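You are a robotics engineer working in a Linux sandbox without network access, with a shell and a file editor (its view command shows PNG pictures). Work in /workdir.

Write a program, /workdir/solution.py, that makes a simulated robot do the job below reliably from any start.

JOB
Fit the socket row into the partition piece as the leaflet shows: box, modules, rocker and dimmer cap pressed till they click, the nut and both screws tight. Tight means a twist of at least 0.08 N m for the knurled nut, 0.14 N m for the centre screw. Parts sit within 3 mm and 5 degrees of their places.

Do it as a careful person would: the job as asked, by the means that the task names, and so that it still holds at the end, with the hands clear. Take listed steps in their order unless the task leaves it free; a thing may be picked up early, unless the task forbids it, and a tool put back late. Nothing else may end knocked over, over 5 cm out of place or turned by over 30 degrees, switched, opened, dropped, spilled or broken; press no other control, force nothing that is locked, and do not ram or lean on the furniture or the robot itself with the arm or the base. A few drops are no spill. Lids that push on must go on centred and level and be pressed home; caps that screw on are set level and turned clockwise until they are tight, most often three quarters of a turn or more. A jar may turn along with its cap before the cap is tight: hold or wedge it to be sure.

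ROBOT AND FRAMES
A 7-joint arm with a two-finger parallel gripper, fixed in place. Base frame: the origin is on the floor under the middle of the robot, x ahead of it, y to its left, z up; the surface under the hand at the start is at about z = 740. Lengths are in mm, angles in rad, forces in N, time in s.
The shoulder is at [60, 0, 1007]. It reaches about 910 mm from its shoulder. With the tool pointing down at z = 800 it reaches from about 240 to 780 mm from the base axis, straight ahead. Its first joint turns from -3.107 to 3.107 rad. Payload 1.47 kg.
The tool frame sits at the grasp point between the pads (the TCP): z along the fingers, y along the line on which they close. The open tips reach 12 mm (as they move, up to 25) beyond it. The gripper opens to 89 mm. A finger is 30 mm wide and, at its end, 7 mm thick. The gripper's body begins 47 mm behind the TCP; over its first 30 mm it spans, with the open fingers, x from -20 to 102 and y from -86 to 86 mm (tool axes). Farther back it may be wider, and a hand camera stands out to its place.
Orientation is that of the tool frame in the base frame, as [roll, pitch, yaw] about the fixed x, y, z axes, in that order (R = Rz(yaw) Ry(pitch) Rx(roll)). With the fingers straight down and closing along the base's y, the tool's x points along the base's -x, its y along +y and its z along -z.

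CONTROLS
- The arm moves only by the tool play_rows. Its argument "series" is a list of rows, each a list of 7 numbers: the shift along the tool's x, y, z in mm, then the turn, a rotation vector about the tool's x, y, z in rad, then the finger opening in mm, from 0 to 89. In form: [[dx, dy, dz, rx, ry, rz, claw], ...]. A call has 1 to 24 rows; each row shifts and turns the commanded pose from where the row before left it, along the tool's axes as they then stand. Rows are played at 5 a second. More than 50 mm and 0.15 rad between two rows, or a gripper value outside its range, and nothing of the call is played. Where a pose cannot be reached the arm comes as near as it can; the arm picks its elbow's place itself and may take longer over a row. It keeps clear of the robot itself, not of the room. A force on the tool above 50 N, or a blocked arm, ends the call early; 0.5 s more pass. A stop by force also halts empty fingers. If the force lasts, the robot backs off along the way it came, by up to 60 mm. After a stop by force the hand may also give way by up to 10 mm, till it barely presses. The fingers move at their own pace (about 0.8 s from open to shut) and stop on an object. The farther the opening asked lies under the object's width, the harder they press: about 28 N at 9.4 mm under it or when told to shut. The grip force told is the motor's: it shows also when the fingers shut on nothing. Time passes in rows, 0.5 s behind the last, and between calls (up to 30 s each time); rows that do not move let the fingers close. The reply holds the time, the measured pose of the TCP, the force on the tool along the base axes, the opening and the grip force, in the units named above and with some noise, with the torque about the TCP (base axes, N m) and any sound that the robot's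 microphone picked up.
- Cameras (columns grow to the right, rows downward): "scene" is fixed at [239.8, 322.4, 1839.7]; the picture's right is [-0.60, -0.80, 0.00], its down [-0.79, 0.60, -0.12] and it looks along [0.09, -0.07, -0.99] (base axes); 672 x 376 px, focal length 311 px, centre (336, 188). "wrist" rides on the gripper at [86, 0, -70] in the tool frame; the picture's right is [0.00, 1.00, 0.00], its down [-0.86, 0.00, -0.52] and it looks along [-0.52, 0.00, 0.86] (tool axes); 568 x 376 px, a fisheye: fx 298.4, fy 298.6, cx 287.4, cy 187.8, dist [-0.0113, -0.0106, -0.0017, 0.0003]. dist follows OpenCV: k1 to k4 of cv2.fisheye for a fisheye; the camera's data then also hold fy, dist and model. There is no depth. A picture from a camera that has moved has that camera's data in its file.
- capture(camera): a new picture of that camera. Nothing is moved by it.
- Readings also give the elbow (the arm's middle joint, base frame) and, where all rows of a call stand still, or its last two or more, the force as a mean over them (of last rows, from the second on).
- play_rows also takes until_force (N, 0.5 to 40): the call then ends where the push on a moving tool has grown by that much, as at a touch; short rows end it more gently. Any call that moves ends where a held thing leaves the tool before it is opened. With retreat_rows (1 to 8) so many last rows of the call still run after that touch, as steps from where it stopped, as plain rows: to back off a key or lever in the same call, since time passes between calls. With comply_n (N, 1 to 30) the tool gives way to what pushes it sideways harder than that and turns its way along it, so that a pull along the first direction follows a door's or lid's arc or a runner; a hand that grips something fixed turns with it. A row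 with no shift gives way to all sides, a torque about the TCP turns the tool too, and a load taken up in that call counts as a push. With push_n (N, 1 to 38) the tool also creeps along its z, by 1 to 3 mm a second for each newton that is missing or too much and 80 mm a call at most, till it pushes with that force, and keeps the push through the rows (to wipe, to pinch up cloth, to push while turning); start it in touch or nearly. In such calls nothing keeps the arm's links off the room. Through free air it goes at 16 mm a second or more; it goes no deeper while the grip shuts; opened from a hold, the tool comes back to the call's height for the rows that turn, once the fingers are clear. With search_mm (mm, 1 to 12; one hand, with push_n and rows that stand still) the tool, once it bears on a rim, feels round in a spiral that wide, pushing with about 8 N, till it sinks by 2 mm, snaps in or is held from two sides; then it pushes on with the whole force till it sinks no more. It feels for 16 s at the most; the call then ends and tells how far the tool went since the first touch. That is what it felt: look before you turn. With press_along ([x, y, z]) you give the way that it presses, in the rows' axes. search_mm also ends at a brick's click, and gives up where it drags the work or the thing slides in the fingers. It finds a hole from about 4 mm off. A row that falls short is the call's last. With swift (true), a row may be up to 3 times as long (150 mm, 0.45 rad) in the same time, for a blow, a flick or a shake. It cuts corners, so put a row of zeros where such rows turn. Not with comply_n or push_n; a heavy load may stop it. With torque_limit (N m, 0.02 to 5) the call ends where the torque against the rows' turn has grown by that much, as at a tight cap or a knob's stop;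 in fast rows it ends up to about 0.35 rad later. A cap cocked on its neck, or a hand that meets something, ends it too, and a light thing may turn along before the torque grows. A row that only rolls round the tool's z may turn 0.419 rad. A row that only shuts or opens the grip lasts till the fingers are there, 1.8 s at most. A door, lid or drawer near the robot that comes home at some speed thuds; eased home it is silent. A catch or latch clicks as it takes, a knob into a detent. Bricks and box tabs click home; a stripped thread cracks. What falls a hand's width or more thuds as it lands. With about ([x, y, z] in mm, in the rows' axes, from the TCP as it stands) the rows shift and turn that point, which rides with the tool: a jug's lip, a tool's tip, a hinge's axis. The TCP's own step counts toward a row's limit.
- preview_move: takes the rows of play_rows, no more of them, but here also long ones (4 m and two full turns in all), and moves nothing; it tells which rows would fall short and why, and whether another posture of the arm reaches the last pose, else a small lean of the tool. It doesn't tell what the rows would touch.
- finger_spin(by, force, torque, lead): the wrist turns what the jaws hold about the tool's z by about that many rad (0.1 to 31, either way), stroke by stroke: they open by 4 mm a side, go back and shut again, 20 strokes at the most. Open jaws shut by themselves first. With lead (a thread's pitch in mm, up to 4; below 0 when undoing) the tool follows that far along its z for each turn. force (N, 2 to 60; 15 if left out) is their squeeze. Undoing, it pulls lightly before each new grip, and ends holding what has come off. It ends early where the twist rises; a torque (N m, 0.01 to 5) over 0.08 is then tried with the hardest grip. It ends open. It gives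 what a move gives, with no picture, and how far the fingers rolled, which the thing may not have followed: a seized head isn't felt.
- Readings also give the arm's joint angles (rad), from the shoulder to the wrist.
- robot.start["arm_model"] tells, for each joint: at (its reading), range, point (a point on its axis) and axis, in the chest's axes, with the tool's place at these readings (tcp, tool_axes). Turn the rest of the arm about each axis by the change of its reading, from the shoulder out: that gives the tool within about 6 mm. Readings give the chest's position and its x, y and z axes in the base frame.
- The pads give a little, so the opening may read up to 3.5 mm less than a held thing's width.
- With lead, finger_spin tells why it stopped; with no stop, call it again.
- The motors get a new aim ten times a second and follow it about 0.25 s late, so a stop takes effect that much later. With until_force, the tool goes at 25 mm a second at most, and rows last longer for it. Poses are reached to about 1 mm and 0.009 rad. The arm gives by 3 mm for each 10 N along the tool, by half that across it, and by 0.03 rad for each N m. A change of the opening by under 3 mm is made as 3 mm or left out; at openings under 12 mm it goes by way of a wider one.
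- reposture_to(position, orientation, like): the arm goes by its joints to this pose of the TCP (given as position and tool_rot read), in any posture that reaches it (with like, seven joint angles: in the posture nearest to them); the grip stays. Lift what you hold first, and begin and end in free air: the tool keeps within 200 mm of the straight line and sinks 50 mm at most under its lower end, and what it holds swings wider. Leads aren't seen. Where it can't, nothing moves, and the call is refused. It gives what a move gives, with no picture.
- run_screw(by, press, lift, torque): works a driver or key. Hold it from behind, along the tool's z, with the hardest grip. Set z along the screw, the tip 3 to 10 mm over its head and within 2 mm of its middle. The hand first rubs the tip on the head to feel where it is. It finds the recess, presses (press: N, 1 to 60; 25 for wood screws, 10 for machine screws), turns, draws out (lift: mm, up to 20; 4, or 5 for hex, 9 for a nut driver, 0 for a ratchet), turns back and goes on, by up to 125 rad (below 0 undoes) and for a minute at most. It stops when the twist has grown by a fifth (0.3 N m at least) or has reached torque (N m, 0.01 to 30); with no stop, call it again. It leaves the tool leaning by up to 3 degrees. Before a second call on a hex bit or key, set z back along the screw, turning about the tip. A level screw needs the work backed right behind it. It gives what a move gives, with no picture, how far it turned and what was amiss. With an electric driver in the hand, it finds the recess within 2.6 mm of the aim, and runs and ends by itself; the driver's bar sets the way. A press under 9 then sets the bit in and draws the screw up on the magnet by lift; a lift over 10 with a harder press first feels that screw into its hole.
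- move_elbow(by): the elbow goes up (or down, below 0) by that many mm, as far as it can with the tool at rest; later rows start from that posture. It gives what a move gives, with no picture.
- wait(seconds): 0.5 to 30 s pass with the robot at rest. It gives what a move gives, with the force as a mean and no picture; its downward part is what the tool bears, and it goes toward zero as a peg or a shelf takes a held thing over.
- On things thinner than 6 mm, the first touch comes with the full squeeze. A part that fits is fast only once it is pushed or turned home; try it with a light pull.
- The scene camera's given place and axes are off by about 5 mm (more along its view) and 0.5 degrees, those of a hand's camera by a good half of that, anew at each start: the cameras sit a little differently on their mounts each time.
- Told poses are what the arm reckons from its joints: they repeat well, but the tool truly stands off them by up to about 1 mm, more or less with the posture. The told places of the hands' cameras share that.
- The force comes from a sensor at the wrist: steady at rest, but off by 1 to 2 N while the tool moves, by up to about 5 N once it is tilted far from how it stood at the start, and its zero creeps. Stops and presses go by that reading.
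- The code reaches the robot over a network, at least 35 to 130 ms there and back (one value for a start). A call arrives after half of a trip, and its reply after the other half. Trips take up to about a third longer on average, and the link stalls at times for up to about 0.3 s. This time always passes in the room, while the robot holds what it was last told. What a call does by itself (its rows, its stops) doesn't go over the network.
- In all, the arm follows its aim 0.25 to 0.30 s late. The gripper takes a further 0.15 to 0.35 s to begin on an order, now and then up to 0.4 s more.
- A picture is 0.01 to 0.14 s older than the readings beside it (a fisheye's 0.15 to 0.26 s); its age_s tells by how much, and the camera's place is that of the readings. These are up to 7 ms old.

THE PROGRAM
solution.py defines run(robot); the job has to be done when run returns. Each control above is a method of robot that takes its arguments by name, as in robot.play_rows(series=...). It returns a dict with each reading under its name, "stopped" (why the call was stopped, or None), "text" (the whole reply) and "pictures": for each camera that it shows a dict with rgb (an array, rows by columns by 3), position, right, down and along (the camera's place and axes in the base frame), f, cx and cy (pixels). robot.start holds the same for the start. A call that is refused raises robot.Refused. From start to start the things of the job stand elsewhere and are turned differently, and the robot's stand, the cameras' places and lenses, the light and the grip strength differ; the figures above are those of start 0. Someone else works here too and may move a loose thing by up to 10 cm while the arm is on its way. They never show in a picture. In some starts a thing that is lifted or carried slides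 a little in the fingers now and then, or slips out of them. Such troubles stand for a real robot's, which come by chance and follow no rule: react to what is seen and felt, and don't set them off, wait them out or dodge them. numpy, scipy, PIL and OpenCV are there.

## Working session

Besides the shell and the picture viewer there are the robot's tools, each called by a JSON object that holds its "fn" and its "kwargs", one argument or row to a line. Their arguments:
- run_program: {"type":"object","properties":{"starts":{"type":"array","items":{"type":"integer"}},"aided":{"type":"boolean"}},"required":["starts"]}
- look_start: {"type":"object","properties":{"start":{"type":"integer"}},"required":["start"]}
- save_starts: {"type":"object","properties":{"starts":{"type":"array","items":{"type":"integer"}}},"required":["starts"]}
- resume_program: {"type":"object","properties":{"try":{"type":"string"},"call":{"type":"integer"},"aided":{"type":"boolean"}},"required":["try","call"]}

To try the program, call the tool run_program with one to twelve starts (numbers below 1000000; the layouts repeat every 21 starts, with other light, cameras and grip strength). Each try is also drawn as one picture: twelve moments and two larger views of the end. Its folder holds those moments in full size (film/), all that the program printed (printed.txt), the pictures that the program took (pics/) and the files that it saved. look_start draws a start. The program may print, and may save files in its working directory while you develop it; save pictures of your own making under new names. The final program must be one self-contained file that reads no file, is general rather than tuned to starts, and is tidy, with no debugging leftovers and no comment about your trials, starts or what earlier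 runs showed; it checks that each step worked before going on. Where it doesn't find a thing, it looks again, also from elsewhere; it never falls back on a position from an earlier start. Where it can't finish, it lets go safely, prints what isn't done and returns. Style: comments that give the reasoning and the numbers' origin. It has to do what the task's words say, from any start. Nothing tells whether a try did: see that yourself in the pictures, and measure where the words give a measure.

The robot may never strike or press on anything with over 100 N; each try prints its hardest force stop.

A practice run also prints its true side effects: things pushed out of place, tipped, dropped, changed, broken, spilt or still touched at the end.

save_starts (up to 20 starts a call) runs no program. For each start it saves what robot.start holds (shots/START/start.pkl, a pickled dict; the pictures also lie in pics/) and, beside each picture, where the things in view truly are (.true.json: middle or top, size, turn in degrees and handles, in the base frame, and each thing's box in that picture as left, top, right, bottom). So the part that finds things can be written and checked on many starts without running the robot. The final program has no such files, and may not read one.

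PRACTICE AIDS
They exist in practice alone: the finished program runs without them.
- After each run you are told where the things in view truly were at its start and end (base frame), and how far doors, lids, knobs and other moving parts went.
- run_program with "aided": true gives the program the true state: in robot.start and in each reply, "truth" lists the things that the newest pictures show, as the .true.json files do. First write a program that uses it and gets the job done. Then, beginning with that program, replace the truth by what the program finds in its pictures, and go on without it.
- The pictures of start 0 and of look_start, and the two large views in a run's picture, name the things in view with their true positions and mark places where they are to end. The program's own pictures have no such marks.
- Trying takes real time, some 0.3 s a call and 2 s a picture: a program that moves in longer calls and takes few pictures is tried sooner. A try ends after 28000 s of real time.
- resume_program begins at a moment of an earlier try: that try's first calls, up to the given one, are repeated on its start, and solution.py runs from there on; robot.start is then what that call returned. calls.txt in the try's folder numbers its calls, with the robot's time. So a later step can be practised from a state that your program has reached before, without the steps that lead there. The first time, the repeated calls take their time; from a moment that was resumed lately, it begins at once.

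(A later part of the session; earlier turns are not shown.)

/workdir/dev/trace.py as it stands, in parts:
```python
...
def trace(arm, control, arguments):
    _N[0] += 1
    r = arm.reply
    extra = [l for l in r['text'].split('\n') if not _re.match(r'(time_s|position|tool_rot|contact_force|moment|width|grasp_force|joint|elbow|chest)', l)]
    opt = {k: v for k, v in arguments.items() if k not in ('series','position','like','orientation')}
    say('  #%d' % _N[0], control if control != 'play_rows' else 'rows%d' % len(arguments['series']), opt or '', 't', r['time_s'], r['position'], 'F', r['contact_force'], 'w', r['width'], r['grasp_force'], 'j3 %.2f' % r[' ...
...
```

{"fn": "run_program", "kwargs": {
  "starts": [42,43,44,45,46,47,48,49,50,51,52,53]
}}

```text
start 42: the program ran to its end; ended at 1388 s after 808 calls; force stops 0; side effects: none; picture: runs/045_start42/film.png
truly, at the start (base frame, mm): four-way frame middle [301.0, 491.0, 746.0], turned 45.0 degrees; socket cover middle [133.0, 484.0, 747.0], turned -127.0 degrees; data cover middle [477.0, 686.0, 747.0], turned 157.0 degrees; dimmer cover middle [196.0, 547.0, 744.0], turned 127.0 degrees; cavity box middle [406.0, 239.0, 765.0], turned -42.0 degrees; power module middle [619.0, 126.0, 759.0], turned 34.0 degrees; data module middle [634.0, -10.0, 759.0], turned -53.0 degrees; switch module middle [703.0, 211.0, 759.0], turned -46.0 degrees; dimmer module middle [549.0, 42.0, 770.0], turned 34.0 degrees; switch rocker middle [260.0, 603.0, 747.0], turned -18.0 degrees; knurled nut middle [857.0, 166.0, 744.0], turned 60.0 degrees; dimmer cap middle [678.0, 303.0, 751.0], turned 79.0 degrees
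truly, at the end (base frame, mm): four-way frame middle [498.0, 343.0, 809.0], turned -45.0 degrees; socket cover middle [423.0, 418.0, 817.0], turned -45.0 degrees; data cover middle [473.0, 368.0, 817.0], turned 136.0 degrees; dimmer cover middle [574.0, 268.0, 814.0], turned 45.0 degrees; switch rocker middle [524.0, 318.0, 817.0], turned -45.0 degrees; dimmer cap middle [574.0, 268.0, 831.0], turned -116.0 degrees; centre screw middle [423.0, 418.0, 816.0], turned 78.0 degrees; centre screw middle [473.0, 368.0, 816.0], turned 139.0 degrees; socket row leaflet middle [722.0, 534.0, 873.0], turned -61.0 degrees
truly, parts that move: way bar (green end pushed in: it drives in; red: o slides from -5 (shut) to 5 (open) mm: 5 at the start, 5 to 5 on the way, 5 at the end; electric cross screwdriver shaft turns from 0 (shut) to 360 (open) degrees: -0 at the start, -15007.4 to -0 on the way, -15007.4 at the end
TROUBLE a thing slipped out of the fingers
TROUBLE the bit finds no recess
ALL DONE

start 43: the program ran to its end; ended at 570 s after 442 calls; force stops 0; side effects: none; picture: runs/045_start43/film.png
truly, at the start (base frame, mm): four-way frame middle [434.0, 228.0, 746.0], turned -9.0 degrees; socket cover middle [342.0, 369.0, 747.0], turned -72.0 degrees; data cover middle [620.0, 341.0, 747.0], turned -100.0 degrees; dimmer cover middle [489.0, 343.0, 744.0], turned -99.0 degrees; cavity box middle [341.0, -58.0, 765.0], turned -87.0 degrees; power module middle [457.0, -218.0, 759.0], turned -164.0 degrees; data module middle [349.0, -361.0, 759.0], turned -89.0 degrees; switch module middle [454.0, -336.0, 759.0], turned 72.0 degrees; dimmer module middle [335.0, -261.0, 770.0], turned -95.0 degrees; switch rocker middle [622.0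, 113.0, 747.0], turned -2.0 degrees; knurled nut middle [638.0, -395.0, 744.0], turned 67.0 degrees; dimmer cap middle [503.0, -30.0, 751.0], turned -130.0 degrees; centre screw middle [289.0, -322.0, 744.0], turned 101.0 degrees; centre screw middle [575.0, -358.0, 744.0], turned 142.0 degrees; socket row leaflet middle [805.0, 26.0, 873.0], turned -81.0 degrees
truly, at the end (base frame, mm): four-way frame middle [434.0, 228.0, 746.0], turned -9.0 degrees; socket cover middle [342.0, 369.0, 747.0], turned -72.0 degrees; data cover middle [620.0, 341.0, 747.0], turned -100.0 degrees; dimmer cover middle [489.0, 343.0, 744.0], turned -99.0 degrees; cavity box middle [495.0, -10.0, 783.0], turned -90.0 degrees; power module middle [495.0, 96.0, 797.0], turned -90.0 degrees; data module middle [495.0, 25.0, 797.0], turned 90.0 degrees; switch module middle [510.0, -177.0, 822.0], turned 93.0 degrees; dimmer module middle [335.0, -261.0, 770.0], turned -95.0 degrees; switch rocker middle [622.0, 113.0, 747.0], turned -2.0 degrees; knurled nut middle [638.0, -395.0, 744.0], turned 67.0 degrees; dimmer cap middle [365.0, 150.0, 751.0], turned -129.0 degrees; centre screw middle [575.0, -358.0, 744.0], turned 142.0 degrees; socket row leaflet middle [805.0, 26.0, 873.0], turned -81.0 degrees
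truly, parts that move: way bar (green end pushed in: it drives in; red: o slides from -5 (shut) to 5 (open) mm: 5 at the start, 5 to 5 on the way, 5 at the end; electric cross screwdriver shaft turns from 0 (shut) to 360 (open) degrees: -0 at the start, -0 to -0 on the way, -0 at the end
TROUBLE a thing slipped out of the fingers
TROUBLE the switch module is not found
TROUBLE the switch module is not found
TROUBLE the switch module is not found
FAILED the switch module the switch module is not found

start 44: the program ran to its end; ended at 1372 s after 909 calls; force stops 1, the hardest at 50 N; side effects: none; picture: runs/045_start44/film.png
truly, at the start (base frame, mm): four-way frame middle [436.0, 235.0, 746.0], turned -180.0 degrees; socket cover middle [333.0, 343.0, 747.0], turned -66.0 degrees; data cover middle [643.0, 148.0, 747.0], turned 88.0 degrees; dimmer cover middle [666.0, 344.0, 744.0], turned -163.0 degrees; cavity box middle [343.0, -4.0, 765.0], turned -93.0 degrees; power module middle [436.0, -262.0, 759.0], turned 101.0 degrees; data module middle [310.0, -375.0, 759.0], turned 141.0 degrees; switch module middle [431.0, -376.0, 759.0], turned 138.0 degrees; dimmer module middle [329.0, -223.0, 770.0], turned -96.0 degrees; switch rocker middle [634.0, 7.0, 747.0], turned 18.0 degrees; knurled nut middle [500.0, -111.0, 744.0], turned 120.0 degrees; dimmer cap middle [627.0, -292.0, 751.0], turned -60.0 degrees; centre screw middle [310.0, -289.0, 744.0], turned 125.0 degrees
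truly, at the end (base frame, mm): four-way frame middle [495.0, -10.0, 809.0], turned 90.0 degrees; socket cover middle [495.0, 96.0, 817.0], turned -90.0 degrees; data cover middle [495.0, 25.0, 817.0], turned 90.0 degrees; dimmer cover middle [495.0, -116.0, 815.0], turned 0.0 degrees; switch rocker middle [495.0, -46.0, 817.0], turned -90.0 degrees; knurled nut middle [365.0, -310.0, 744.0], turned 113.0 degrees; dimmer cap middle [627.0, -292.0, 751.0], turned -60.0 degrees; socket row leaflet middle [821.0, -55.0, 873.0], turned -97.0 degrees
truly, parts that move: way bar (green end pushed in: it drives in; red: o slides from -5 (shut) to 5 (open) mm: 5 at the start, 5 to 5 on the way, 5 at the end; electric cross screwdriver shaft turns from 0 (shut) to 360 (open) degrees: -0 at the start, -2982 to -0 on the way, -2982 at the end
TROUBLE the power module does not go into its place
TROUBLE a thing slipped out of the fingers
TROUBLE the dimmer cover is not found
TROUBLE the dimmer cover is not found
TROUBLE the dimmer cover is not found
FAILED the dimmer cover the dimmer cover is not found

start 45: the program ran to its end; ended at 418 s after 334 calls; force stops 0; side effects: none; picture: runs/045_start45/film.png
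truly, at the start (base frame, mm): four-way frame middle [200.0, 524.0, 746.0], turned 46.0 degrees; socket cover middle [49.0, 515.0, 747.0], turned -87.0 degrees; data cover middle [219.0, 692.0, 747.0], turned -17.0 degrees; dimmer cover middle [92.0, 591.0, 744.0], turned -48.0 degrees; cavity box middle [264.0, 283.0, 765.0], turned -48.0 degrees; power module middle [425.0, 153.0, 759.0], turned -143.0 degrees; data module middle [533.0, 12.0, 759.0], turned -39.0 degrees; switch module middle [578.0, 115.0, 759.0], turned -51.0 degrees; dimmer module middle [789.0, 312.0, 770.0], turned 7.0 degrees; switch rocker middle [334.0, 707.0, 747.0], turned -107.0 degrees; knurled nut middle [538.0, 382.0, 744.0], turned -62.0 degrees; dimmer cap middle [368.0, 399.0, 751.0], turned 118.0 degrees; centre screw middle [480.0, 80.0, 744.0], turned -7.0 degrees
truly, at the end (base frame, mm): four-way frame middle [200.0, 524.0, 746.0], turned 46.0 degrees; socket cover middle [49.0, 515.0, 747.0], turned -87.0 degrees; data cover middle [219.0, 692.0, 747.0], turned -17.0 degrees; dimmer cover middle [92.0, 591.0, 744.0], turned -48.0 degrees; cavity box middle [274.0, 293.0, 775.0], turned -45.0 degrees; power module middle [425.0, 153.0, 759.0], turned -143.0 degrees; data module middle [533.0, 12.0, 759.0], turned -39.0 degrees; switch module middle [578.0, 115.0, 759.0], turned -51.0 degrees; dimmer module middle [789.0, 312.0, 770.0], turned 7.0 degrees; switch rocker middle [334.0, 707.0, 747.0], turned -107.0 degrees; knurled nut middle [538.0, 382.0, 744.0], turned -62.0 degrees; dimmer cap middle [513.0, 188.0, 751.0], turned -152.0 degrees; centre screw middle [579.0, 408.0, 744.0], turned -112.0 degrees; socket row leaflet middle [627.0, 589.0, 873.0], turned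 -40.0 degrees
truly, parts that move: way bar (green end pushed in: it drives in; red: o slides from -5 (shut) to 5 (open) mm: 5 at the start, 5 to 5 on the way, 5 at the end; electric cross screwdriver shaft turns from 0 (shut) to 360 (open) degrees: -0 at the start, -0 to -0 on the way, -0 at the end
TROUBLE a thing slipped out of the fingers
TROUBLE the box is not found
TROUBLE the box is not found
TROUBLE the box is not found
FAILED the box the box is not found

start 46: the program ran to its end; ended at 1207 s after 689 calls; force stops 0; side effects: none; picture: runs/045_start46/film.png
truly, at the start (base frame, mm): four-way frame middle [308.0, 486.0, 746.0], turned 44.0 degrees; socket cover middle [142.0, 497.0, 747.0], turned 0.0 degrees; data cover middle [508.0, 531.0, 747.0], turned 173.0 degrees; dimmer cover middle [280.0, 607.0, 744.0], turned -60.0 degrees; cavity box middle [400.0, 235.0, 765.0], turned 141.0 degrees; power module middle [662.0, 154.0, 759.0], turned -79.0 degrees; data module middle [792.0, 130.0, 759.0], turned 145.0 degrees; switch module middle [624.0, -32.0, 759.0], turned 37.0 degrees; dimmer module middle [546.0, 69.0, 770.0], turned 65.0 degrees; switch rocker middle [456.0, 700.0, 747.0], turned 64.0 degrees; knurled nut middle [658.0, 32.0, 744.0], turned -41.0 degrees; dimmer cap middle [455.0, 364.0, 751.0], turned -33.0 degrees
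truly, at the end (base frame, mm): four-way frame middle [499.0, 343.0, 809.0], turned -45.0 degrees; socket cover middle [423.0, 418.0, 818.0], turned -46.0 degrees; data cover middle [473.0, 368.0, 817.0], turned 135.0 degrees; dimmer cover middle [574.0, 268.0, 815.0], turned -135.0 degrees; switch rocker middle [524.0, 318.0, 817.0], turned -45.0 degrees; dimmer cap middle [574.0, 268.0, 831.0], turned -78.0 degrees; centre screw middle [423.0, 418.0, 816.0], turned 113.0 degrees; centre screw middle [473.0, 368.0, 816.0], turned 120.0 degrees; socket row leaflet middle [775.0, 517.0, 873.0], turned -38.0 degrees
truly, parts that move: way bar (green end pushed in: it drives in; red: o slides from -5 (shut) to 5 (open) mm: 5 at the start, 5 to 5 on the way, 5 at the end; electric cross screwdriver shaft turns from 0 (shut) to 360 (open) degrees: -0 at the start, -2911.7 to -0 on the way, -2911.7 at the end
ALL DONE

start 47: the program ran to its end; ended at 1360 s after 840 calls; force stops 0; side effects: sk knob on the floor; picture: runs/045_start47/film.png
truly, at the start (base frame, mm): four-way frame middle [204.0, 476.0, 746.0], turned 41.0 degrees; socket cover middle [106.0, 532.0, 747.0], turned 65.0 degrees; data cover middle [228.0, 644.0, 747.0], turned -61.0 degrees; dimmer cover middle [383.0, 655.0, 744.0], turned 115.0 degrees; cavity box middle [292.0, 267.0, 765.0], turned -46.0 degrees; power module middle [659.0, 252.0, 759.0], turned -28.0 degrees; data module middle [560.0, -51.0, 759.0], turned 17.0 degrees; switch module middle [629.0, 86.0, 759.0], turned 88.0 degrees; dimmer module middle [483.0, 105.0, 770.0], turned 5.0 degrees; switch rocker middle [457.0, 722.0, 747.0], turned -65.0 degrees; dimmer cap middle [790.0, 255.0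, 751.0], turned -108.0 degrees
truly, at the end (base frame, mm): four-way frame middle [428.0, 343.0, 809.0], turned -45.0 degrees; socket cover middle [353.0, 419.0, 817.0], turned 135.0 degrees; data cover middle [403.0, 368.0, 817.0], turned 135.0 degrees; dimmer cover middle [503.0, 268.0, 815.0], turned 44.0 degrees; switch rocker middle [453.0, 318.0, 817.0], turned -45.0 degrees; socket row leaflet middle [676.0, 522.0, 873.0], turned -47.0 degrees
truly, parts that move: way bar (green end pushed in: it drives in; red: o slides from -5 (shut) to 5 (open) mm: 5 at the start, 5 to 5 on the way, 5 at the end; electric cross screwdriver shaft turns from 0 (shut) to 360 (open) degrees: -0 at the start, -2964.2 to -0 on the way, -2964.2 at the end
TROUBLE a thing slipped out of the fingers
TROUBLE the cap is not found
TROUBLE the cap is not found
TROUBLE the cap is not found
FAILED the cap the cap is not found

start 48: the program ran to its end; ended at 1142 s after 809 calls; force stops 1, the hardest at 50 N; side effects: none; picture: runs/045_start48/film.png
truly, at the start (base frame, mm): four-way frame middle [453.0, 260.0, 746.0], turned -2.0 degrees; socket cover middle [327.0, 377.0, 747.0], turned -55.0 degrees; data cover middle [726.0, 338.0, 747.0], turned 28.0 degrees; dimmer cover middle [616.0, 375.0, 744.0], turned 160.0 degrees; cavity box middle [337.0, 44.0, 765.0], turned -93.0 degrees; power module middle [460.0, -221.0, 759.0], turned -176.0 degrees; data module middle [340.0, -322.0, 759.0], turned 179.0 degrees; switch module middle [445.0, -323.0, 759.0], turned -95.0 degrees; dimmer module middle [306.0, -187.0, 770.0], turned -18.0 degrees; switch rocker middle [492.0, 120.0, 747.0], turned -13.0 degrees; knurled nut middle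 [383.0, -132.0, 744.0], turned 20.0 degrees; dimmer cap middle [619.0, -23.0, 751.0], turned -52.0 degrees; electric cross screwdriver middle [595.0, 479.0, 899.0], turned 0.0 degrees; way bar (green end pushed in: it drives in; red: o middle [595.0, 474.0, 848.0], slid to 5.0 (shut -5.0, open 5.0)
truly, at the end (base frame, mm): four-way frame middle [495.0, 40.0, 809.0], turned 90.0 degrees; socket cover middle [495.0, 146.0, 817.0], turned -91.0 degrees; data cover middle [495.0, 75.0, 817.0], turned 90.0 degrees; dimmer cover middle [495.0, -67.0, 820.0], turned 96.0 degrees; dimmer module middle [495.0, -67.0, 808.0], turned -91.0 degrees; switch rocker middle [495.0, 4.0, 817.0], turned 90.0 degrees; knurled nut middle [383.0, -132.0, 744.0], turned 20.0 degrees; dimmer cap middle [619.0, -23.0, 751.0], turned -52.0 degrees; socket row leaflet middle [822.0, 21.0, 873.0], turned -94.0 degrees
truly, parts that move: way bar (green end pushed in: it drives in; red: o slides from -5 (shut) to 5 (open) mm: 5 at the start, 5 to 5 on the way, 5 at the end; electric cross screwdriver shaft turns from 0 (shut) to 360 (open) degrees: -0 at the start, -2953.4 to -0 on the way, -2953.4 at the end
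TROUBLE the dimmer cover slipped out of the fingers
TROUBLE the dimmer cover is not found
TROUBLE the dimmer cover is not found
TROUBLE the dimmer cover is not found
FAILED the dimmer cover the dimmer cover is not found

start 49: the program ran to its end; ended at 280 s after 111 calls; force stops 0; side effects: none; picture: runs/045_start49/film.png
truly, at the start (base frame, mm): four-way frame middle [478.0, 192.0, 746.0], turned 0.0 degrees; socket cover middle [350.0, 297.0, 747.0], turned -10.0 degrees; data cover middle [508.0, 293.0, 747.0], turned 104.0 degrees; dimmer cover middle [626.0, 32.0, 744.0], turned 81.0 degrees; cavity box middle [333.0, -34.0, 765.0], turned -89.0 degrees; power module middle [564.0, -311.0, 759.0], turned -56.0 degrees; data module middle [432.0, -349.0, 759.0], turned -3.0 degrees; switch module middle [744.0, -340.0, 759.0], turned -159.0 degrees; dimmer module middle [345.0, -305.0, 770.0], turned -90.0 degrees; switch rocker middle [699.0, 257.0, 747.0], turned -129.0 degrees; knurled nut middle [496.0, -84.0, 744.0], turned 161.0 degrees; dimmer cap middle [634.0, -133.0, 751.0], turned -48.0 degrees
truly, at the end (base frame, mm): four-way frame middle [478.0, 192.0, 746.0], turned 0.0 degrees; socket cover middle [350.0, 297.0, 747.0], turned -10.0 degrees; data cover middle [508.0, 293.0, 747.0], turned 104.0 degrees; dimmer cover middle [626.0, 32.0, 744.0], turned 81.0 degrees; cavity box middle [333.0, -34.0, 765.0], turned -89.0 degrees; power module middle [564.0, -311.0, 759.0], turned -56.0 degrees; data module middle [432.0, -349.0, 759.0], turned -3.0 degrees; switch module middle [744.0, -340.0, 759.0], turned -159.0 degrees; dimmer module middle [345.0, -305.0, 770.0], turned -90.0 degrees; switch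 rocker middle [699.0, 257.0, 747.0], turned -129.0 degrees; knurled nut middle [509.0, -167.0, 744.0], turned 165.0 degrees; dimmer cap middle [634.0, -133.0, 751.0], turned -48.0 degrees; centre screw middle [573.0, -452.0, 744.0], turned -67.0 degrees; socket row leaflet middle [805.0, -46.0, 873.0], turned -86.0 degrees; electric cross screwdriver middle [595.0, 379.0, 899.0], turned 0.0 degrees; way bar (green end pushed in: it drives in; red: o middle [595.0, 374.0, 848.0], slid to 5.0 (shut -5.0, open 5.0)
truly, parts that move: way bar (green end pushed in: it drives in; red: o slides from -5 (shut) to 5 (open) mm: 5 at the start, 5 to 5 on the way, 5 at the end; electric cross screwdriver shaft turns from 0 (shut) to 360 (open) degrees: -0 at the start, -0 to -0 on the way, -0 at the end
TROUBLE there is no room to grip the nut
TROUBLE there is no room to grip the nut
TROUBLE there is no room to grip the nut
TROUBLE there is no room to grip the nut
TROUBLE a part lies under the opening
TROUBLE there is no room to grip the nut
TROUBLE there is no room to grip the nut
TROUBLE there is no room to grip the nut
TROUBLE there is no room to grip the nut
TROUBLE a part lies under the opening
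TROUBLE there is no room to grip the nut
TROUBLE there is no room to grip the nut
TROUBLE there is no room to grip the nut
TROUBLE there is no room to grip the nut
TROUBLE a part lies under the opening
TROUBLE there is no room to grip the nut
TROUBLE there is no room to grip the nut
TROUBLE there is no room to grip the nut
TROUBLE there is no room to grip the nut
TROUBLE a part lies under the opening
FAILED clearing the opening a part lies under the opening

start 50: the program ran to its end; ended at 481 s after 389 calls; force stops 0; side effects: none; picture: runs/045_start50/film.png
truly, at the start (base frame, mm): four-way frame middle [510.0, -112.0, 746.0], turned -51.0 degrees; socket cover middle [515.0, 52.0, 747.0], turned 126.0 degrees; data cover middle [477.0, -407.0, 747.0], turned 118.0 degrees; dimmer cover middle [629.0, -39.0, 744.0], turned 5.0 degrees; cavity box middle [274.0, -226.0, 765.0], turned -129.0 degrees; power module middle [198.0, -482.0, 759.0], turned -96.0 degrees; data module middle [13.0, -442.0, 759.0], turned -123.0 degrees; switch module middle [280.0, -552.0, 759.0], turned -135.0 degrees; dimmer module middle [122.0, -402.0, 770.0], turned -35.0 degrees; switch rocker middle [785.0, -278.0, 747.0], turned 52.0 degrees; knurled nut middle [379.0, -484.0, 744.0], turned -141.0 degrees; dimmer cap middle [186.0, -659.0, 751.0], turned 33.0 degrees; centre screw middle [352.0, -352.0, 744.0], turned 21.0 degrees; centre screw middle [363.0, -568.0, 744.0], turned 7.0 degrees; electric cross screwdriver middle [759.0, -82.0, 899.0], turned -45.0 degrees
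truly, at the end (base frame, mm): four-way frame middle [510.0, -112.0, 746.0], turned -51.0 degrees; socket cover middle [515.0, 52.0, 747.0], turned 126.0 degrees; data cover middle [477.0, -407.0, 747.0], turned 118.0 degrees; dimmer cover middle [629.0, -39.0, 744.0], turned 5.0 degrees; cavity box middle [378.0, -322.0, 783.0], turned -135.0 degrees; power module middle [454.0, -246.0, 798.0], turned 46.0 degrees; data module middle [13.0, -442.0, 759.0], turned -123.0 degrees; switch module middle [280.0, -552.0, 759.0], turned -135.0 degrees; dimmer module middle [122.0, -402.0, 770.0], turned -35.0 degrees; switch rocker middle [785.0, -278.0, 747.0], turned 52.0 degrees; knurled nut middle [379.0, -484.0, 744.0], turned -141.0 degrees; dimmer cap middle [186.0, -659.0, 751.0], turned 33.0 degrees; centre screw middle [363.0, -568.0, 744.0], turned 7.0 degrees; socket row leaflet middle [615.0, -515.0, 873.0], turned -136.0 degrees
truly, parts that move: way bar (green end pushed in: it drives in; red: o slides from -5 (shut) to 5 (open) mm: 5 at the start, 5 to 5 on the way, 5 at the end; electric cross screwdriver shaft turns from 0 (shut) to 360 (open) degrees: -0 at the start, -0 to -0 on the way, -0 at the end
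TROUBLE a thing slipped out of the fingers
TROUBLE the power module is not found
TROUBLE the power module is not found
TROUBLE the power module is not found
FAILED the power module the power module is not found

start 51: the program ran to its end; ended at 1171 s after 645 calls; force stops 0; side effects: none; picture: runs/045_start51/film.png
truly, at the start (base frame, mm): four-way frame middle [470.0, 173.0, 746.0], turned -2.0 degrees; socket cover middle [344.0, 271.0, 747.0], turned 178.0 degrees; data cover middle [516.0, 270.0, 747.0], turned 0.0 degrees; dimmer cover middle [443.0, 291.0, 744.0], turned -92.0 degrees; cavity box middle [342.0, -37.0, 765.0], turned -99.0 degrees; power module middle [682.0, -406.0, 759.0], turned 116.0 degrees; data module middle [334.0, -378.0, 759.0], turned -93.0 degrees; switch module middle [439.0, -329.0, 759.0], turned -178.0 degrees; dimmer module middle [338.0, -267.0, 770.0], turned 16.0 degrees; switch rocker middle [762.0, 251.0, 747.0], turned 117.0 degrees; knurled nut middle [443.0, -422.0, 744.0], turned -5.0 degrees; dimmer cap middle [505.0, -57.0, 751.0], turned -162.0 degrees
truly, at the end (base frame, mm): four-way frame middle [495.0, -60.0, 809.0], turned 90.0 degrees; socket cover middle [495.0, 46.0, 817.0], turned 90.0 degrees; data cover middle [495.0, -24.0, 817.0], turned -90.0 degrees; dimmer cover middle [495.0, -166.0, 815.0], turned 180.0 degrees; switch rocker middle [495.0, -95.0, 817.0], turned -89.0 degrees; dimmer cap middle [495.0, -167.0, 831.0], turned 167.0 degrees; centre screw middle [495.0, 46.0, 816.0], turned 86.0 degrees; centre screw middle [495.0, -24.0, 816.0], turned 106.0 degrees; socket row leaflet middle [800.0, -80.0, 873.0], turned -91.0 degrees
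truly, parts that move: way bar (green end pushed in: it drives in; red: o slides from -5 (shut) to 5 (open) mm: 5 at the start, 5 to 5 on the way, 5 at the end; electric cross screwdriver shaft turns from 0 (shut) to 360 (open) degrees: -0 at the start, -3023.8 to -0 on the way, -3023.8 at the end
ALL DONE

start 52: the program ran to its end; ended at 1197 s after 648 calls; force stops 0; side effects: none; picture: runs/045_start52/film.png
truly, at the start (base frame, mm): four-way frame middle [453.0, 127.0, 746.0], turned -2.0 degrees; socket cover middle [322.0, 221.0, 747.0], turned 102.0 degrees; data cover middle [551.0, 238.0, 747.0], turned -102.0 degrees; dimmer cover middle [418.0, 247.0, 744.0], turned -87.0 degrees; cavity box middle [355.0, -136.0, 765.0], turned -87.0 degrees; power module middle [395.0, -350.0, 759.0], turned 32.0 degrees; data module middle [317.0, -460.0, 759.0], turned -98.0 degrees; switch module middle [425.0, -489.0, 759.0], turned -104.0 degrees; dimmer module middle [662.0, -453.0, 770.0], turned -43.0 degrees; switch rocker middle [666.0, 162.0, 747.0], turned 110.0 degrees; knurled nut middle [509.0, -477.0, 744.0], turned 117.0 degrees; dimmer cap middle [617.0, -158.0, 751.0], turned 140.0 degrees; centre screw middle [272.0, -234.0, 744.0], turned 106.0 degrees; centre screw middle [511.0, -360.0, 744.0], turned -137.0 degrees; socket row leaflet middle [785.0, -146.0, 873.0], turned -95.0 degrees; electric cross screwdriver middle [595.0, 329.0, 899.0], turned 0.0 degrees
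truly, at the end (base frame, mm): four-way frame middle [495.0, -110.0, 809.0], turned -90.0 degrees; socket cover middle [495.0, -4.0, 817.0], turned 91.0 degrees; data cover middle [495.0, -75.0, 817.0], turned -90.0 degrees; dimmer cover middle [495.0, -216.0, 815.0], turned -89.0 degrees; switch rocker middle [495.0, -145.0, 817.0], turned 90.0 degrees; dimmer cap middle [495.0, -217.0, 831.0], turned 125.0 degrees; centre screw middle [495.0, -4.0, 816.0], turned 92.0 degrees; centre screw middle [495.0, -75.0, 816.0], turned 90.0 degrees; socket row leaflet middle [785.0, -146.0, 873.0], turned -95.0 degrees
truly, parts that move: way bar (green end pushed in: it drives in; red: o slides from -5 (shut) to 5 (open) mm: 5 at the start, 5 to 5 on the way, 5 at the end; electric cross screwdriver shaft turns from 0 (shut) to 360 (open) degrees: -0 at the start, -8520.2 to -0 on the way, -8520.2 at the end
TROUBLE the bit finds no recess
ALL DONE

start 53: the program ran to its end; ended at 1162 s after 832 calls; force stops 0; side effects: none; picture: runs/045_start53/film.png
truly, at the start (base frame, mm): four-way frame middle [257.0, 497.0, 746.0], turned 47.0 degrees; socket cover middle [85.0, 456.0, 747.0], turned 126.0 degrees; data cover middle [196.0, 618.0, 747.0], turned -50.0 degrees; dimmer cover middle [116.0, 541.0, 744.0], turned -60.0 degrees; cavity box middle [303.0, 243.0, 765.0], turned -50.0 degrees; power module middle [529.0, 115.0, 759.0], turned 52.0 degrees; data module middle [556.0, -3.0, 759.0], turned -25.0 degrees; switch module middle [590.0, 194.0, 759.0], turned 40.0 degrees; dimmer module middle [498.0, 270.0, 770.0], turned 47.0 degrees; switch rocker middle [274.0, 672.0, 747.0], turned -147.0 degrees; knurled nut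 middle [714.0, 123.0, 744.0], turned -155.0 degrees; dimmer cap middle [710.0, 286.0, 751.0], turned -127.0 degrees; centre screw middle [423.0, 92.0, 744.0], turned -60.0 degrees
truly, at the end (base frame, mm): four-way frame middle [428.0, 343.0, 809.0], turned 135.0 degrees; socket cover middle [353.0, 418.0, 817.0], turned 135.0 degrees; data cover middle [403.0, 368.0, 817.0], turned -45.0 degrees; dimmer cover middle [504.0, 267.0, 820.0], turned -128.0 degrees; switch rocker middle [453.0, 318.0, 817.0], turned -45.0 degrees; knurled nut middle [714.0, 123.0, 744.0], turned -155.0 degrees; dimmer cap middle [710.0, 286.0, 751.0], turned -127.0 degrees; socket row leaflet middle [677.0, 559.0, 873.0], turned -44.0 degrees
truly, parts that move: way bar (green end pushed in: it drives in; red: o slides from -5 (shut) to 5 (open) mm: 5 at the start, 5 to 5 on the way, 5 at the end; electric cross screwdriver shaft turns from 0 (shut) to 360 (open) degrees: -0 at the start, -2964.5 to -0 on the way, -2961.3 at the end
TROUBLE a thing slipped out of the fingers
TROUBLE a thing slipped out of the fingers
TROUBLE the dimmer cover slipped out of the fingers
TROUBLE the dimmer cover is not found
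TROUBLE the dimmer cover is not found
TROUBLE the dimmer cover is not found
FAILED the dimmer cover the dimmer cover is not found
```

```bash
cd /workdir; cat > dev/why.sh <<'E'
#!/bin/bash
# why.sh run pattern nlines
for f in /workdir/runs/$1*/trace.txt; do grep -v -E "^   (fit|squared)" $f | sed -e 's/ j3 [-0-9.]*//; s/stops so far: [0-9]*, the hardest at [0-9]* N//; s/; the commanded pose is now the measured one//; s/.press_along.: \[[^]]*\]//' | grep -m${4:-2} -B${3:-5} -E "$2" | cut -c1-150 | sed "1s|^|== $(basename $(dirname $f))\n|"; done
E
chmod +x dev/why.sh; dev/why.sh 045 "TROUBLE.*slipped" 6 3
```

```text
== 045_start42
   screw fit [782.15  72.35 739.6 ] -61.38082864687462 [np.float64(0.98), np.float64(0.801)] 1.1290294
  #418 rows3  t 640.6 [780.7, 76.1, 858.6] F [0.2, 0.3, 0.1] w 25.2 0.1 
  #419 rows1  t 641.6 [779.7, 75.5, 842.8] F [0.2, 0.1, -0.6] w 25.2 0.0 
  #420 rows13 {'until_force': 6} t 645.2 [780.3, 75.4, 768.5] F [0.4, 0.2, 0.1] w 25.2 0.0 
  #421 rows3  t 647.0 [780.5, 75.2, 769.1] F [0.5, -0.3, 1.6] w 8.1 27.9 
  #422 rows4  t 648.3 [780.5, 75.7, 820.2] F [0.4, 0.6, 0.0] w 0.0 21.7 stopped in row 3: the held thing left the tool
TROUBLE a thing slipped out of the fingers
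== 045_start43
  #201 rows3  t 319.8 [454.2, -336.5, 773.2] F [-0.1, -0.5, 0.0] w 69.6 27.9 
  #202 rows4  t 321.2 [454.0, -336.0, 862.1] F [-0.3, -0.6, -1.1] w 69.6 28.1 
  #203 rows1  t 322.0 [454.3, -336.2, 862.0] F [-0.2, -0.6, -0.9] w 69.6 28.0 
  #204 capture 42 switch module
in hand [-0.1   0.06 32.82] [  0.13  -0.04 180.  ]
  #205 reposture_to  t 324.0 [497.9, -53.9, 886.4] F [0.1, -0.3, -0.4] w 28.0 2.6 stopped: the held thing left the tool
TROUBLE a thing slipped out of the fingers
== 045_start44
  #652 rows7 {'until_force': 5} t 1115.0 [495.6, -115.5, 843.9] F [0.8, -1.9, 0.6] w 55.6 27.2 stopped in row 5: FORCE
landed 5.310904996956765 [106.22  -0.11  75.28]
  #653 rows2 {'push_n': 10, , 'search_mm': 4} t 1123.8 [492.1, -116.9, 841.8] F [-7.3, -0.8, 5.3] w 46.8 6.6  | the tool went since the first touch: [
searched 3.2109049969567423 [107.87  -3.33  73.19]
  #654 rows2  t 1124.9 [486.6, -116.7, 844.9] F [-19.5, 0.8, 12.8] w 33.2 21.8 heard: pop | 
  #655 rows2  t 1126.3 [484.8, -116.9, 847.2] F [1.1, -1.1, 0.0] w 31.2 26.9  | stopped in row 2: the held thing left the tool
TROUBLE a thing slipped out of the fingers
== 045_start45
  #93 rows3  t 163.8 [263.1, 281.8, 784.6] F [0.5, 0.3, 0.1] w 2.0 25.1 
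  #94 rows4  t 165.2 [263.3, 282.1, 876.1] F [0.2, 0.7, -1.4] w 2.0 25.0 
  #95 rows1  t 166.0 [263.2, 282.1, 875.6] F [0.1, 0.6, -1.5] w 2.0 24.3 
  #96 capture 24 box
in hand [-0.01  0.16 44.18] [  0.21  -0.22 -90.2 ]
  #97 reposture_to  t 167.9 [367.2, 362.3, 893.5] F [0.8, -0.5, -0.6] w 0.0 22.7 stopped: the held thing left the tool
TROUBLE a thing slipped out of the fingers
== 045_start47
  #596 rows4  t 1108.8 [790.0, 254.8, 862.7] F [0.1, -0.3, -0.9] w 35.2 28.0 
  #597 rows1  t 1109.6 [790.2, 254.7, 863.0] F [-0.1, -0.1, -0.7] w 35.2 27.4 
  #598 capture 101 cap
in hand [-12.66   0.28  29.71] [-12.55 -21.79  59.12]
  #599 reposture_to  t 1112.3 [195.4, 376.2, 1120.3] F [-0.3, 0.1, 0.6] w 34.4 1.0 
  #600 reposture_to  t 1112.9 [195.6, 376.3, 1120.1] F [-0.1, 0.4, 0.4] w 2.9 2.4 heard: thud | stopped: the held thing left the tool
TROUBLE a thing slipped out of the fingers
== 045_start48
  #565 rows1  t 910.3 [494.1, -66.3, 842.6] F [0.5, 0.6, 1.1] w 63.4 0.0 
  #566 rows3  t 911.6 [495.1, -66.4, 848.3] F [0.1, 1.2, 7.2] w 26.4 0.1  |  | stopped in row 1: the force on the tool passed its limit at 50 N (the r
  #567 rows1  t 912.9 [493.7, -66.5, 850.3] F [0.7, -0.1, 3.0] w 5.9 27.3 
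  #568 rows2  t 913.9 [493.6, -66.4, 850.4] F [0.7, -0.5, 3.6] w 5.9 27.3 
  #569 rows1  t 914.7 [493.6, -66.4, 850.4] F [0.3, -0.5, 4.1] w 5.9 26.8  | 
  #570 capture 94 dimmer cover
TROUBLE the dimmer cover slipped out of the fingers
== 045_start50
  #148 rows3  t 241.9 [197.1, -481.6, 772.6] F [0.6, -0.1, -0.4] w 69.5 28.2 
  #149 rows4  t 243.3 [197.6, -481.3, 861.9] F [0.8, 0.0, -1.6] w 69.5 27.6 
  #150 rows1  t 244.0 [197.7, -481.7, 861.9] F [0.6, -0.1, -1.5] w 69.5 28.4 
  #151 capture 36 power module
in hand [ 0.54  0.21 32.27] [ 0.01 -0.03  0.31]
  #152 reposture_to  t 247.3 [454.0, -245.8, 886.8] F [0.7, -0.5, -0.7] w 54.1 2.1 stopped: the held thing left the tool
TROUBLE a thing slipped out of the fingers
== 045_start53
  #180 rows3  t 296.5 [591.1, 194.8, 883.4] F [-0.4, -0.2, -0.2] w 62.1 0.0 
  #181 rows1  t 297.3 [590.5, 193.8, 869.2] F [-0.3, 0.0, 0.0] w 62.1 0.0 
  #182 rows13 {'until_force': 6} t 300.8 [590.6, 194.0, 793.0] F [-0.2, -0.2, -0.1] w 62.1 0.1 
  #183 rows3  t 302.6 [590.6, 194.4, 793.4] F [-0.6, -0.5, -0.2] w 46.1 27.6 
  #184 rows4  t 304.0 [590.6, 193.9, 884.0] F [-0.7, -0.3, -0.3] w 46.1 0.1 
  #185 rows1  t 304.4 [591.0, 194.0, 883.6] F [-0.4, -0.2, -0.3] w 35.2 0.0  | heard: thud | stopped in row 1: the held thing left the tool
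TROUBLE a thing slipped out of the fingers
--
  #326 rows3  t 516.2 [84.1, 456.6, 762.9] F [-0.2, -0.5, -0.5] w 54.7 28.0 
  #327 rows4  t 517.6 [84.5, 456.1, 852.2] F [-0.2, -0.1, -0.2] w 54.7 27.9 
  #328 rows1  t 518.4 [84.6, 456.5, 852.0] F [-0.1, -0.1, 0.0] w 54.7 27.7 
  #329 capture 61 socket cover
in hand [-0.1   0.13 22.93] [ 0.02  0.29 -0.14]
  #330 reposture_to  t 520.1 [332.6, 425.6, 882.8] F [1.8, -2.2, 0.0] w 28.0 1.3 stopped: the held thing left the tool
TROUBLE a thing slipped out of the fingers
--
  #588 rows1  t 925.8 [502.8, 267.5, 844.3] F [0.1, -0.1, -0.4] w 62.4 0.1 
  #589 rows3  t 928.2 [503.8, 269.1, 851.1] F [-2.3, -0.4, 10.8] w 6.1 26.7 
  #590 rows1  t 929.0 [503.8, 269.1, 851.1] F [1.9, 2.1, 1.4] w 6.1 27.3 
  #591 rows2  t 930.0 [503.8, 268.7, 851.3] F [4.1, 4.4, -7.8] w 6.1 27.1 
  #592 rows1  t 930.8 [503.8, 268.7, 851.3] F [4.0, 4.4, -7.8] w 6.1 27.5 
  #593 capture 101 dimmer cover
TROUBLE the dimmer cover slipped out of the fingers
```

```bash
cd /workdir && for s in 48 53 44 51; do echo == $s; sed -n '/^grip dimmer cover/,$p' runs/045_start$s/trace.txt | grep -v -E "^   (fit|squared)" | sed -e 's/ j3 [-0-9.]*//; s/stops so far: [0-9]*, the hardest at [0-9]* N//; s/.press_along.: \[[^]]*\]//' | grep -v capture | sed -n '9,26p' | cut -c1-130; done
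```

```text
== 48
  #556 rows4  t 897.5 [615.2, 374.3, 851.8] F [0.5, 0.5, 0.9] w 55.1 27.4 
  #557 rows1  t 898.3 [615.0, 374.0, 851.4] F [0.5, 0.7, 0.5] w 55.1 27.7 
in hand [ 0.19  0.03 23.16] [ 0.08  0.09 90.06]
  #559 reposture_to  t 900.6 [493.7, -66.9, 908.0] F [1.2, 0.4, 0.6] w 55.1 28.1 
  #560 rows1  t 901.4 [494.2, -66.9, 907.9] F [0.9, 0.3, 0.7] w 55.1 28.0 
in hand [ 0.16  0.12 23.17] [ 0.04  0.03 89.98]
  #562 rows2 {'until_force': 8} t 903.8 [494.3, -66.5, 866.4] F [0.6, 0.5, 1.4] w 55.1 27.3 
  #563 rows19 {'until_force': 5} t 907.9 [494.7, -66.3, 838.4] F [0.6, 0.4, 1.9] w 55.1 27.6 stopped in row 18: FORCE
landed 5.717797418291752 [106.08   0.32  75.73]
  #564 rows3  t 909.5 [494.7, -66.3, 838.4] F [0.6, 0.1, 1.0] w 63.4 0.0 
  #565 rows1  t 910.3 [494.1, -66.3, 842.6] F [0.5, 0.6, 1.1] w 63.4 0.0 
  #566 rows3  t 911.6 [495.1, -66.4, 848.3] F [0.1, 1.2, 7.2] w 26.4 0.1  |  | stopped in row 1: the force on the tool passed its 
  #567 rows1  t 912.9 [493.7, -66.5, 850.3] F [0.7, -0.1, 3.0] w 5.9 27.3 
  #568 rows2  t 913.9 [493.6, -66.4, 850.4] F [0.7, -0.5, 3.6] w 5.9 27.3 
  #569 rows1  t 914.7 [493.6, -66.4, 850.4] F [0.3, -0.5, 4.1] w 5.9 26.8  | 
TROUBLE the dimmer cover slipped out of the fingers
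== saved trouble570 at call 570
  #571 rows3  t 916.0 [493.6, -66.4, 850.4] F [0.4, -0.4, 4.0] w 5.9 27.2  | 
== 53
  #579 rows4  t 912.2 [114.9, 541.2, 852.6] F [0.1, -0.7, -0.9] w 54.7 27.2 
  #580 rows1  t 912.9 [115.2, 541.5, 852.7] F [-0.2, -0.3, -0.6] w 54.7 27.7 
in hand [-0.02  0.15 22.86] [ 0.25  0.17 89.59]
  #582 reposture_to  t 915.6 [503.2, 269.2, 907.6] F [0.0, -0.2, -0.4] w 54.7 27.5 
  #583 rows1  t 917.2 [502.6, 268.2, 907.7] F [0.0, 0.0, -0.3] w 54.7 28.2 
in hand [-0.1   0.15 22.92] [ 0.28  0.16 89.53]
  #585 rows2 {'until_force': 8} t 919.6 [502.4, 267.4, 866.5] F [0.1, -0.2, -0.6] w 54.7 28.3 
  #586 rows19 {'until_force': 5} t 923.4 [502.9, 267.9, 839.0] F [-0.2, 0.0, -0.4] w 54.7 28.0 stopped in row 16: FORCE
landed 5.9536442312431745 [106.38  -0.55  75.98]
  #587 rows3  t 925.0 [502.5, 267.0, 839.0] F [-0.1, -0.3, -0.2] w 62.4 0.1 
  #588 rows1  t 925.8 [502.8, 267.5, 844.3] F [0.1, -0.1, -0.4] w 62.4 0.1 
  #589 rows3  t 928.2 [503.8, 269.1, 851.1] F [-2.3, -0.4, 10.8] w 6.1 26.7 
  #590 rows1  t 929.0 [503.8, 269.1, 851.1] F [1.9, 2.1, 1.4] w 6.1 27.3 
  #591 rows2  t 930.0 [503.8, 268.7, 851.3] F [4.1, 4.4, -7.8] w 6.1 27.1 
  #592 rows1  t 930.8 [503.8, 268.7, 851.3] F [4.0, 4.4, -7.8] w 6.1 27.5 
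TROUBLE the dimmer cover slipped out of the fingers
== saved trouble593 at call 593
  #594 rows3  t 932.0 [503.8, 268.7, 851.3] F [4.1, 4.3, -7.7] w 6.1 27.1 
== 44
  #636 rows4  t 1093.7 [665.7, 344.9, 852.9] F [1.7, -1.4, -0.9] w 54.7 27.8 
  #637 rows1  t 1094.5 [665.9, 345.0, 853.3] F [1.6, -1.4, -0.8] w 54.7 27.6 
in hand [ 0.18 -0.01 23.34] [  -0.57   -0.06 -179.91]
  #639 reposture_to  t 1098.3 [495.7, -116.5, 908.6] F [1.6, -1.4, -0.3] w 54.7 28.0 
  #640 rows1  t 1099.1 [495.9, -116.4, 908.7] F [1.7, -1.1, -0.3] w 54.7 27.4 
in hand [ 0.09 -0.04 23.49] [  -0.67   -0.08 -179.89]
  #642 rows2 {'until_force': 8} t 1101.5 [496.1, -116.1, 867.8] F [1.3, -1.2, -0.5] w 54.7 28.2 
  #643 rows19 {'until_force': 5} t 1105.5 [495.8, -117.0, 839.4] F [1.5, -1.5, 0.3] w 54.7 28.2 stopped in row 17: FORCE
landed 5.540355840454936 [107.06   0.17  75.51]
  #644 rows3  t 1107.1 [496.7, -116.6, 839.4] F [1.7, -1.0, -0.5] w 62.0 0.1 
  #645 rows1  t 1107.9 [496.6, -116.2, 843.6] F [1.5, -1.0, -0.6] w 62.0 0.2 
  #646 rows3  t 1110.0 [496.2, -116.3, 843.9] F [1.4, -1.2, -0.4] w 55.6 27.0 
  #647 rows1  t 1110.7 [495.7, -116.4, 848.7] F [1.4, -0.9, -0.7] w 55.6 27.8 
  #648 rows2  t 1111.7 [496.6, -115.6, 848.6] F [0.8, -1.7, 0.8] w 55.6 27.9 
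  #649 rows1  t 1112.5 [496.4, -115.5, 848.2] F [0.5, -2.2, 0.7] w 55.6 28.1 
in hand [ 0.78  0.09 28.21] [  -0.64   -0.16 -178.99]
  #651 rows1 {'until_force': 8} t 1113.3 [495.7, -115.0, 848.5] F [1.5, -2.3, 0.0] w 55.6 28.0 
  #652 rows7 {'until_force': 5} t 1115.0 [495.6, -115.5, 843.9] F [0.8, -1.9, 0.6] w 55.6 27.2 stopped in row 5: FORCE
== 51
  #568 rows4  t 922.0 [442.2, 292.0, 852.8] F [0.3, 0.9, 1.2] w 55.2 27.4 
  #569 rows1  t 922.8 [442.4, 292.1, 852.5] F [0.1, 1.0, 1.1] w 55.2 27.3 
in hand [ 0.24  0.1  22.7 ] [ 0.04  0.24 -0.33]
  #571 reposture_to  t 925.1 [495.7, -166.1, 907.5] F [0.1, 0.8, 0.4] w 55.2 27.7 
  #572 rows1  t 925.9 [496.2, -165.8, 907.5] F [0.1, 1.0, 0.9] w 55.2 27.8 
in hand [ 0.24  0.11 22.75] [ 0.05  0.25 -0.42]
  #574 rows2 {'until_force': 8} t 928.3 [496.1, -165.9, 866.3] F [-0.1, 1.2, 0.8] w 55.2 28.6 
  #575 rows19 {'until_force': 5} t 932.3 [495.9, -166.2, 838.0] F [-0.1, 0.9, 1.7] w 55.2 27.8 stopped in row 17: FORCE
landed 5.478606467957661 [107.22  -0.68  75.44]
  #576 rows3  t 933.9 [495.9, -166.3, 838.0] F [0.2, 1.0, 1.1] w 63.3 0.0 
  #577 rows1  t 934.8 [495.7, -165.8, 843.1] F [0.4, 0.7, 1.0] w 63.3 0.1 
  #578 rows3  t 936.9 [495.7, -165.8, 843.3] F [0.3, 0.8, 1.2] w 54.9 27.8 
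  #579 rows1  t 937.8 [495.7, -165.9, 847.3] F [0.2, 1.0, 0.7] w 54.9 27.2 
  #580 rows2  t 938.8 [496.3, -165.4, 847.8] F [0.1, 1.0, 0.8] w 54.9 27.7 
  #581 rows1  t 939.6 [496.2, -165.4, 847.7] F [0.1, 1.0, 0.8] w 54.9 27.4 
in hand [ 0.28  0.12 28.37] [ 0.02  0.21 -0.12]
  #583 rows1 {'until_force': 8} t 940.5 [496.2, -165.4, 847.7] F [0.1, 1.0, 0.7] w 54.9 27.8 
  #584 rows7 {'until_force': 5} t 942.1 [496.2, -165.3, 843.3] F [0.0, 1.0, 1.4] w 54.9 27.4 stopped in row 5: FORCE
```

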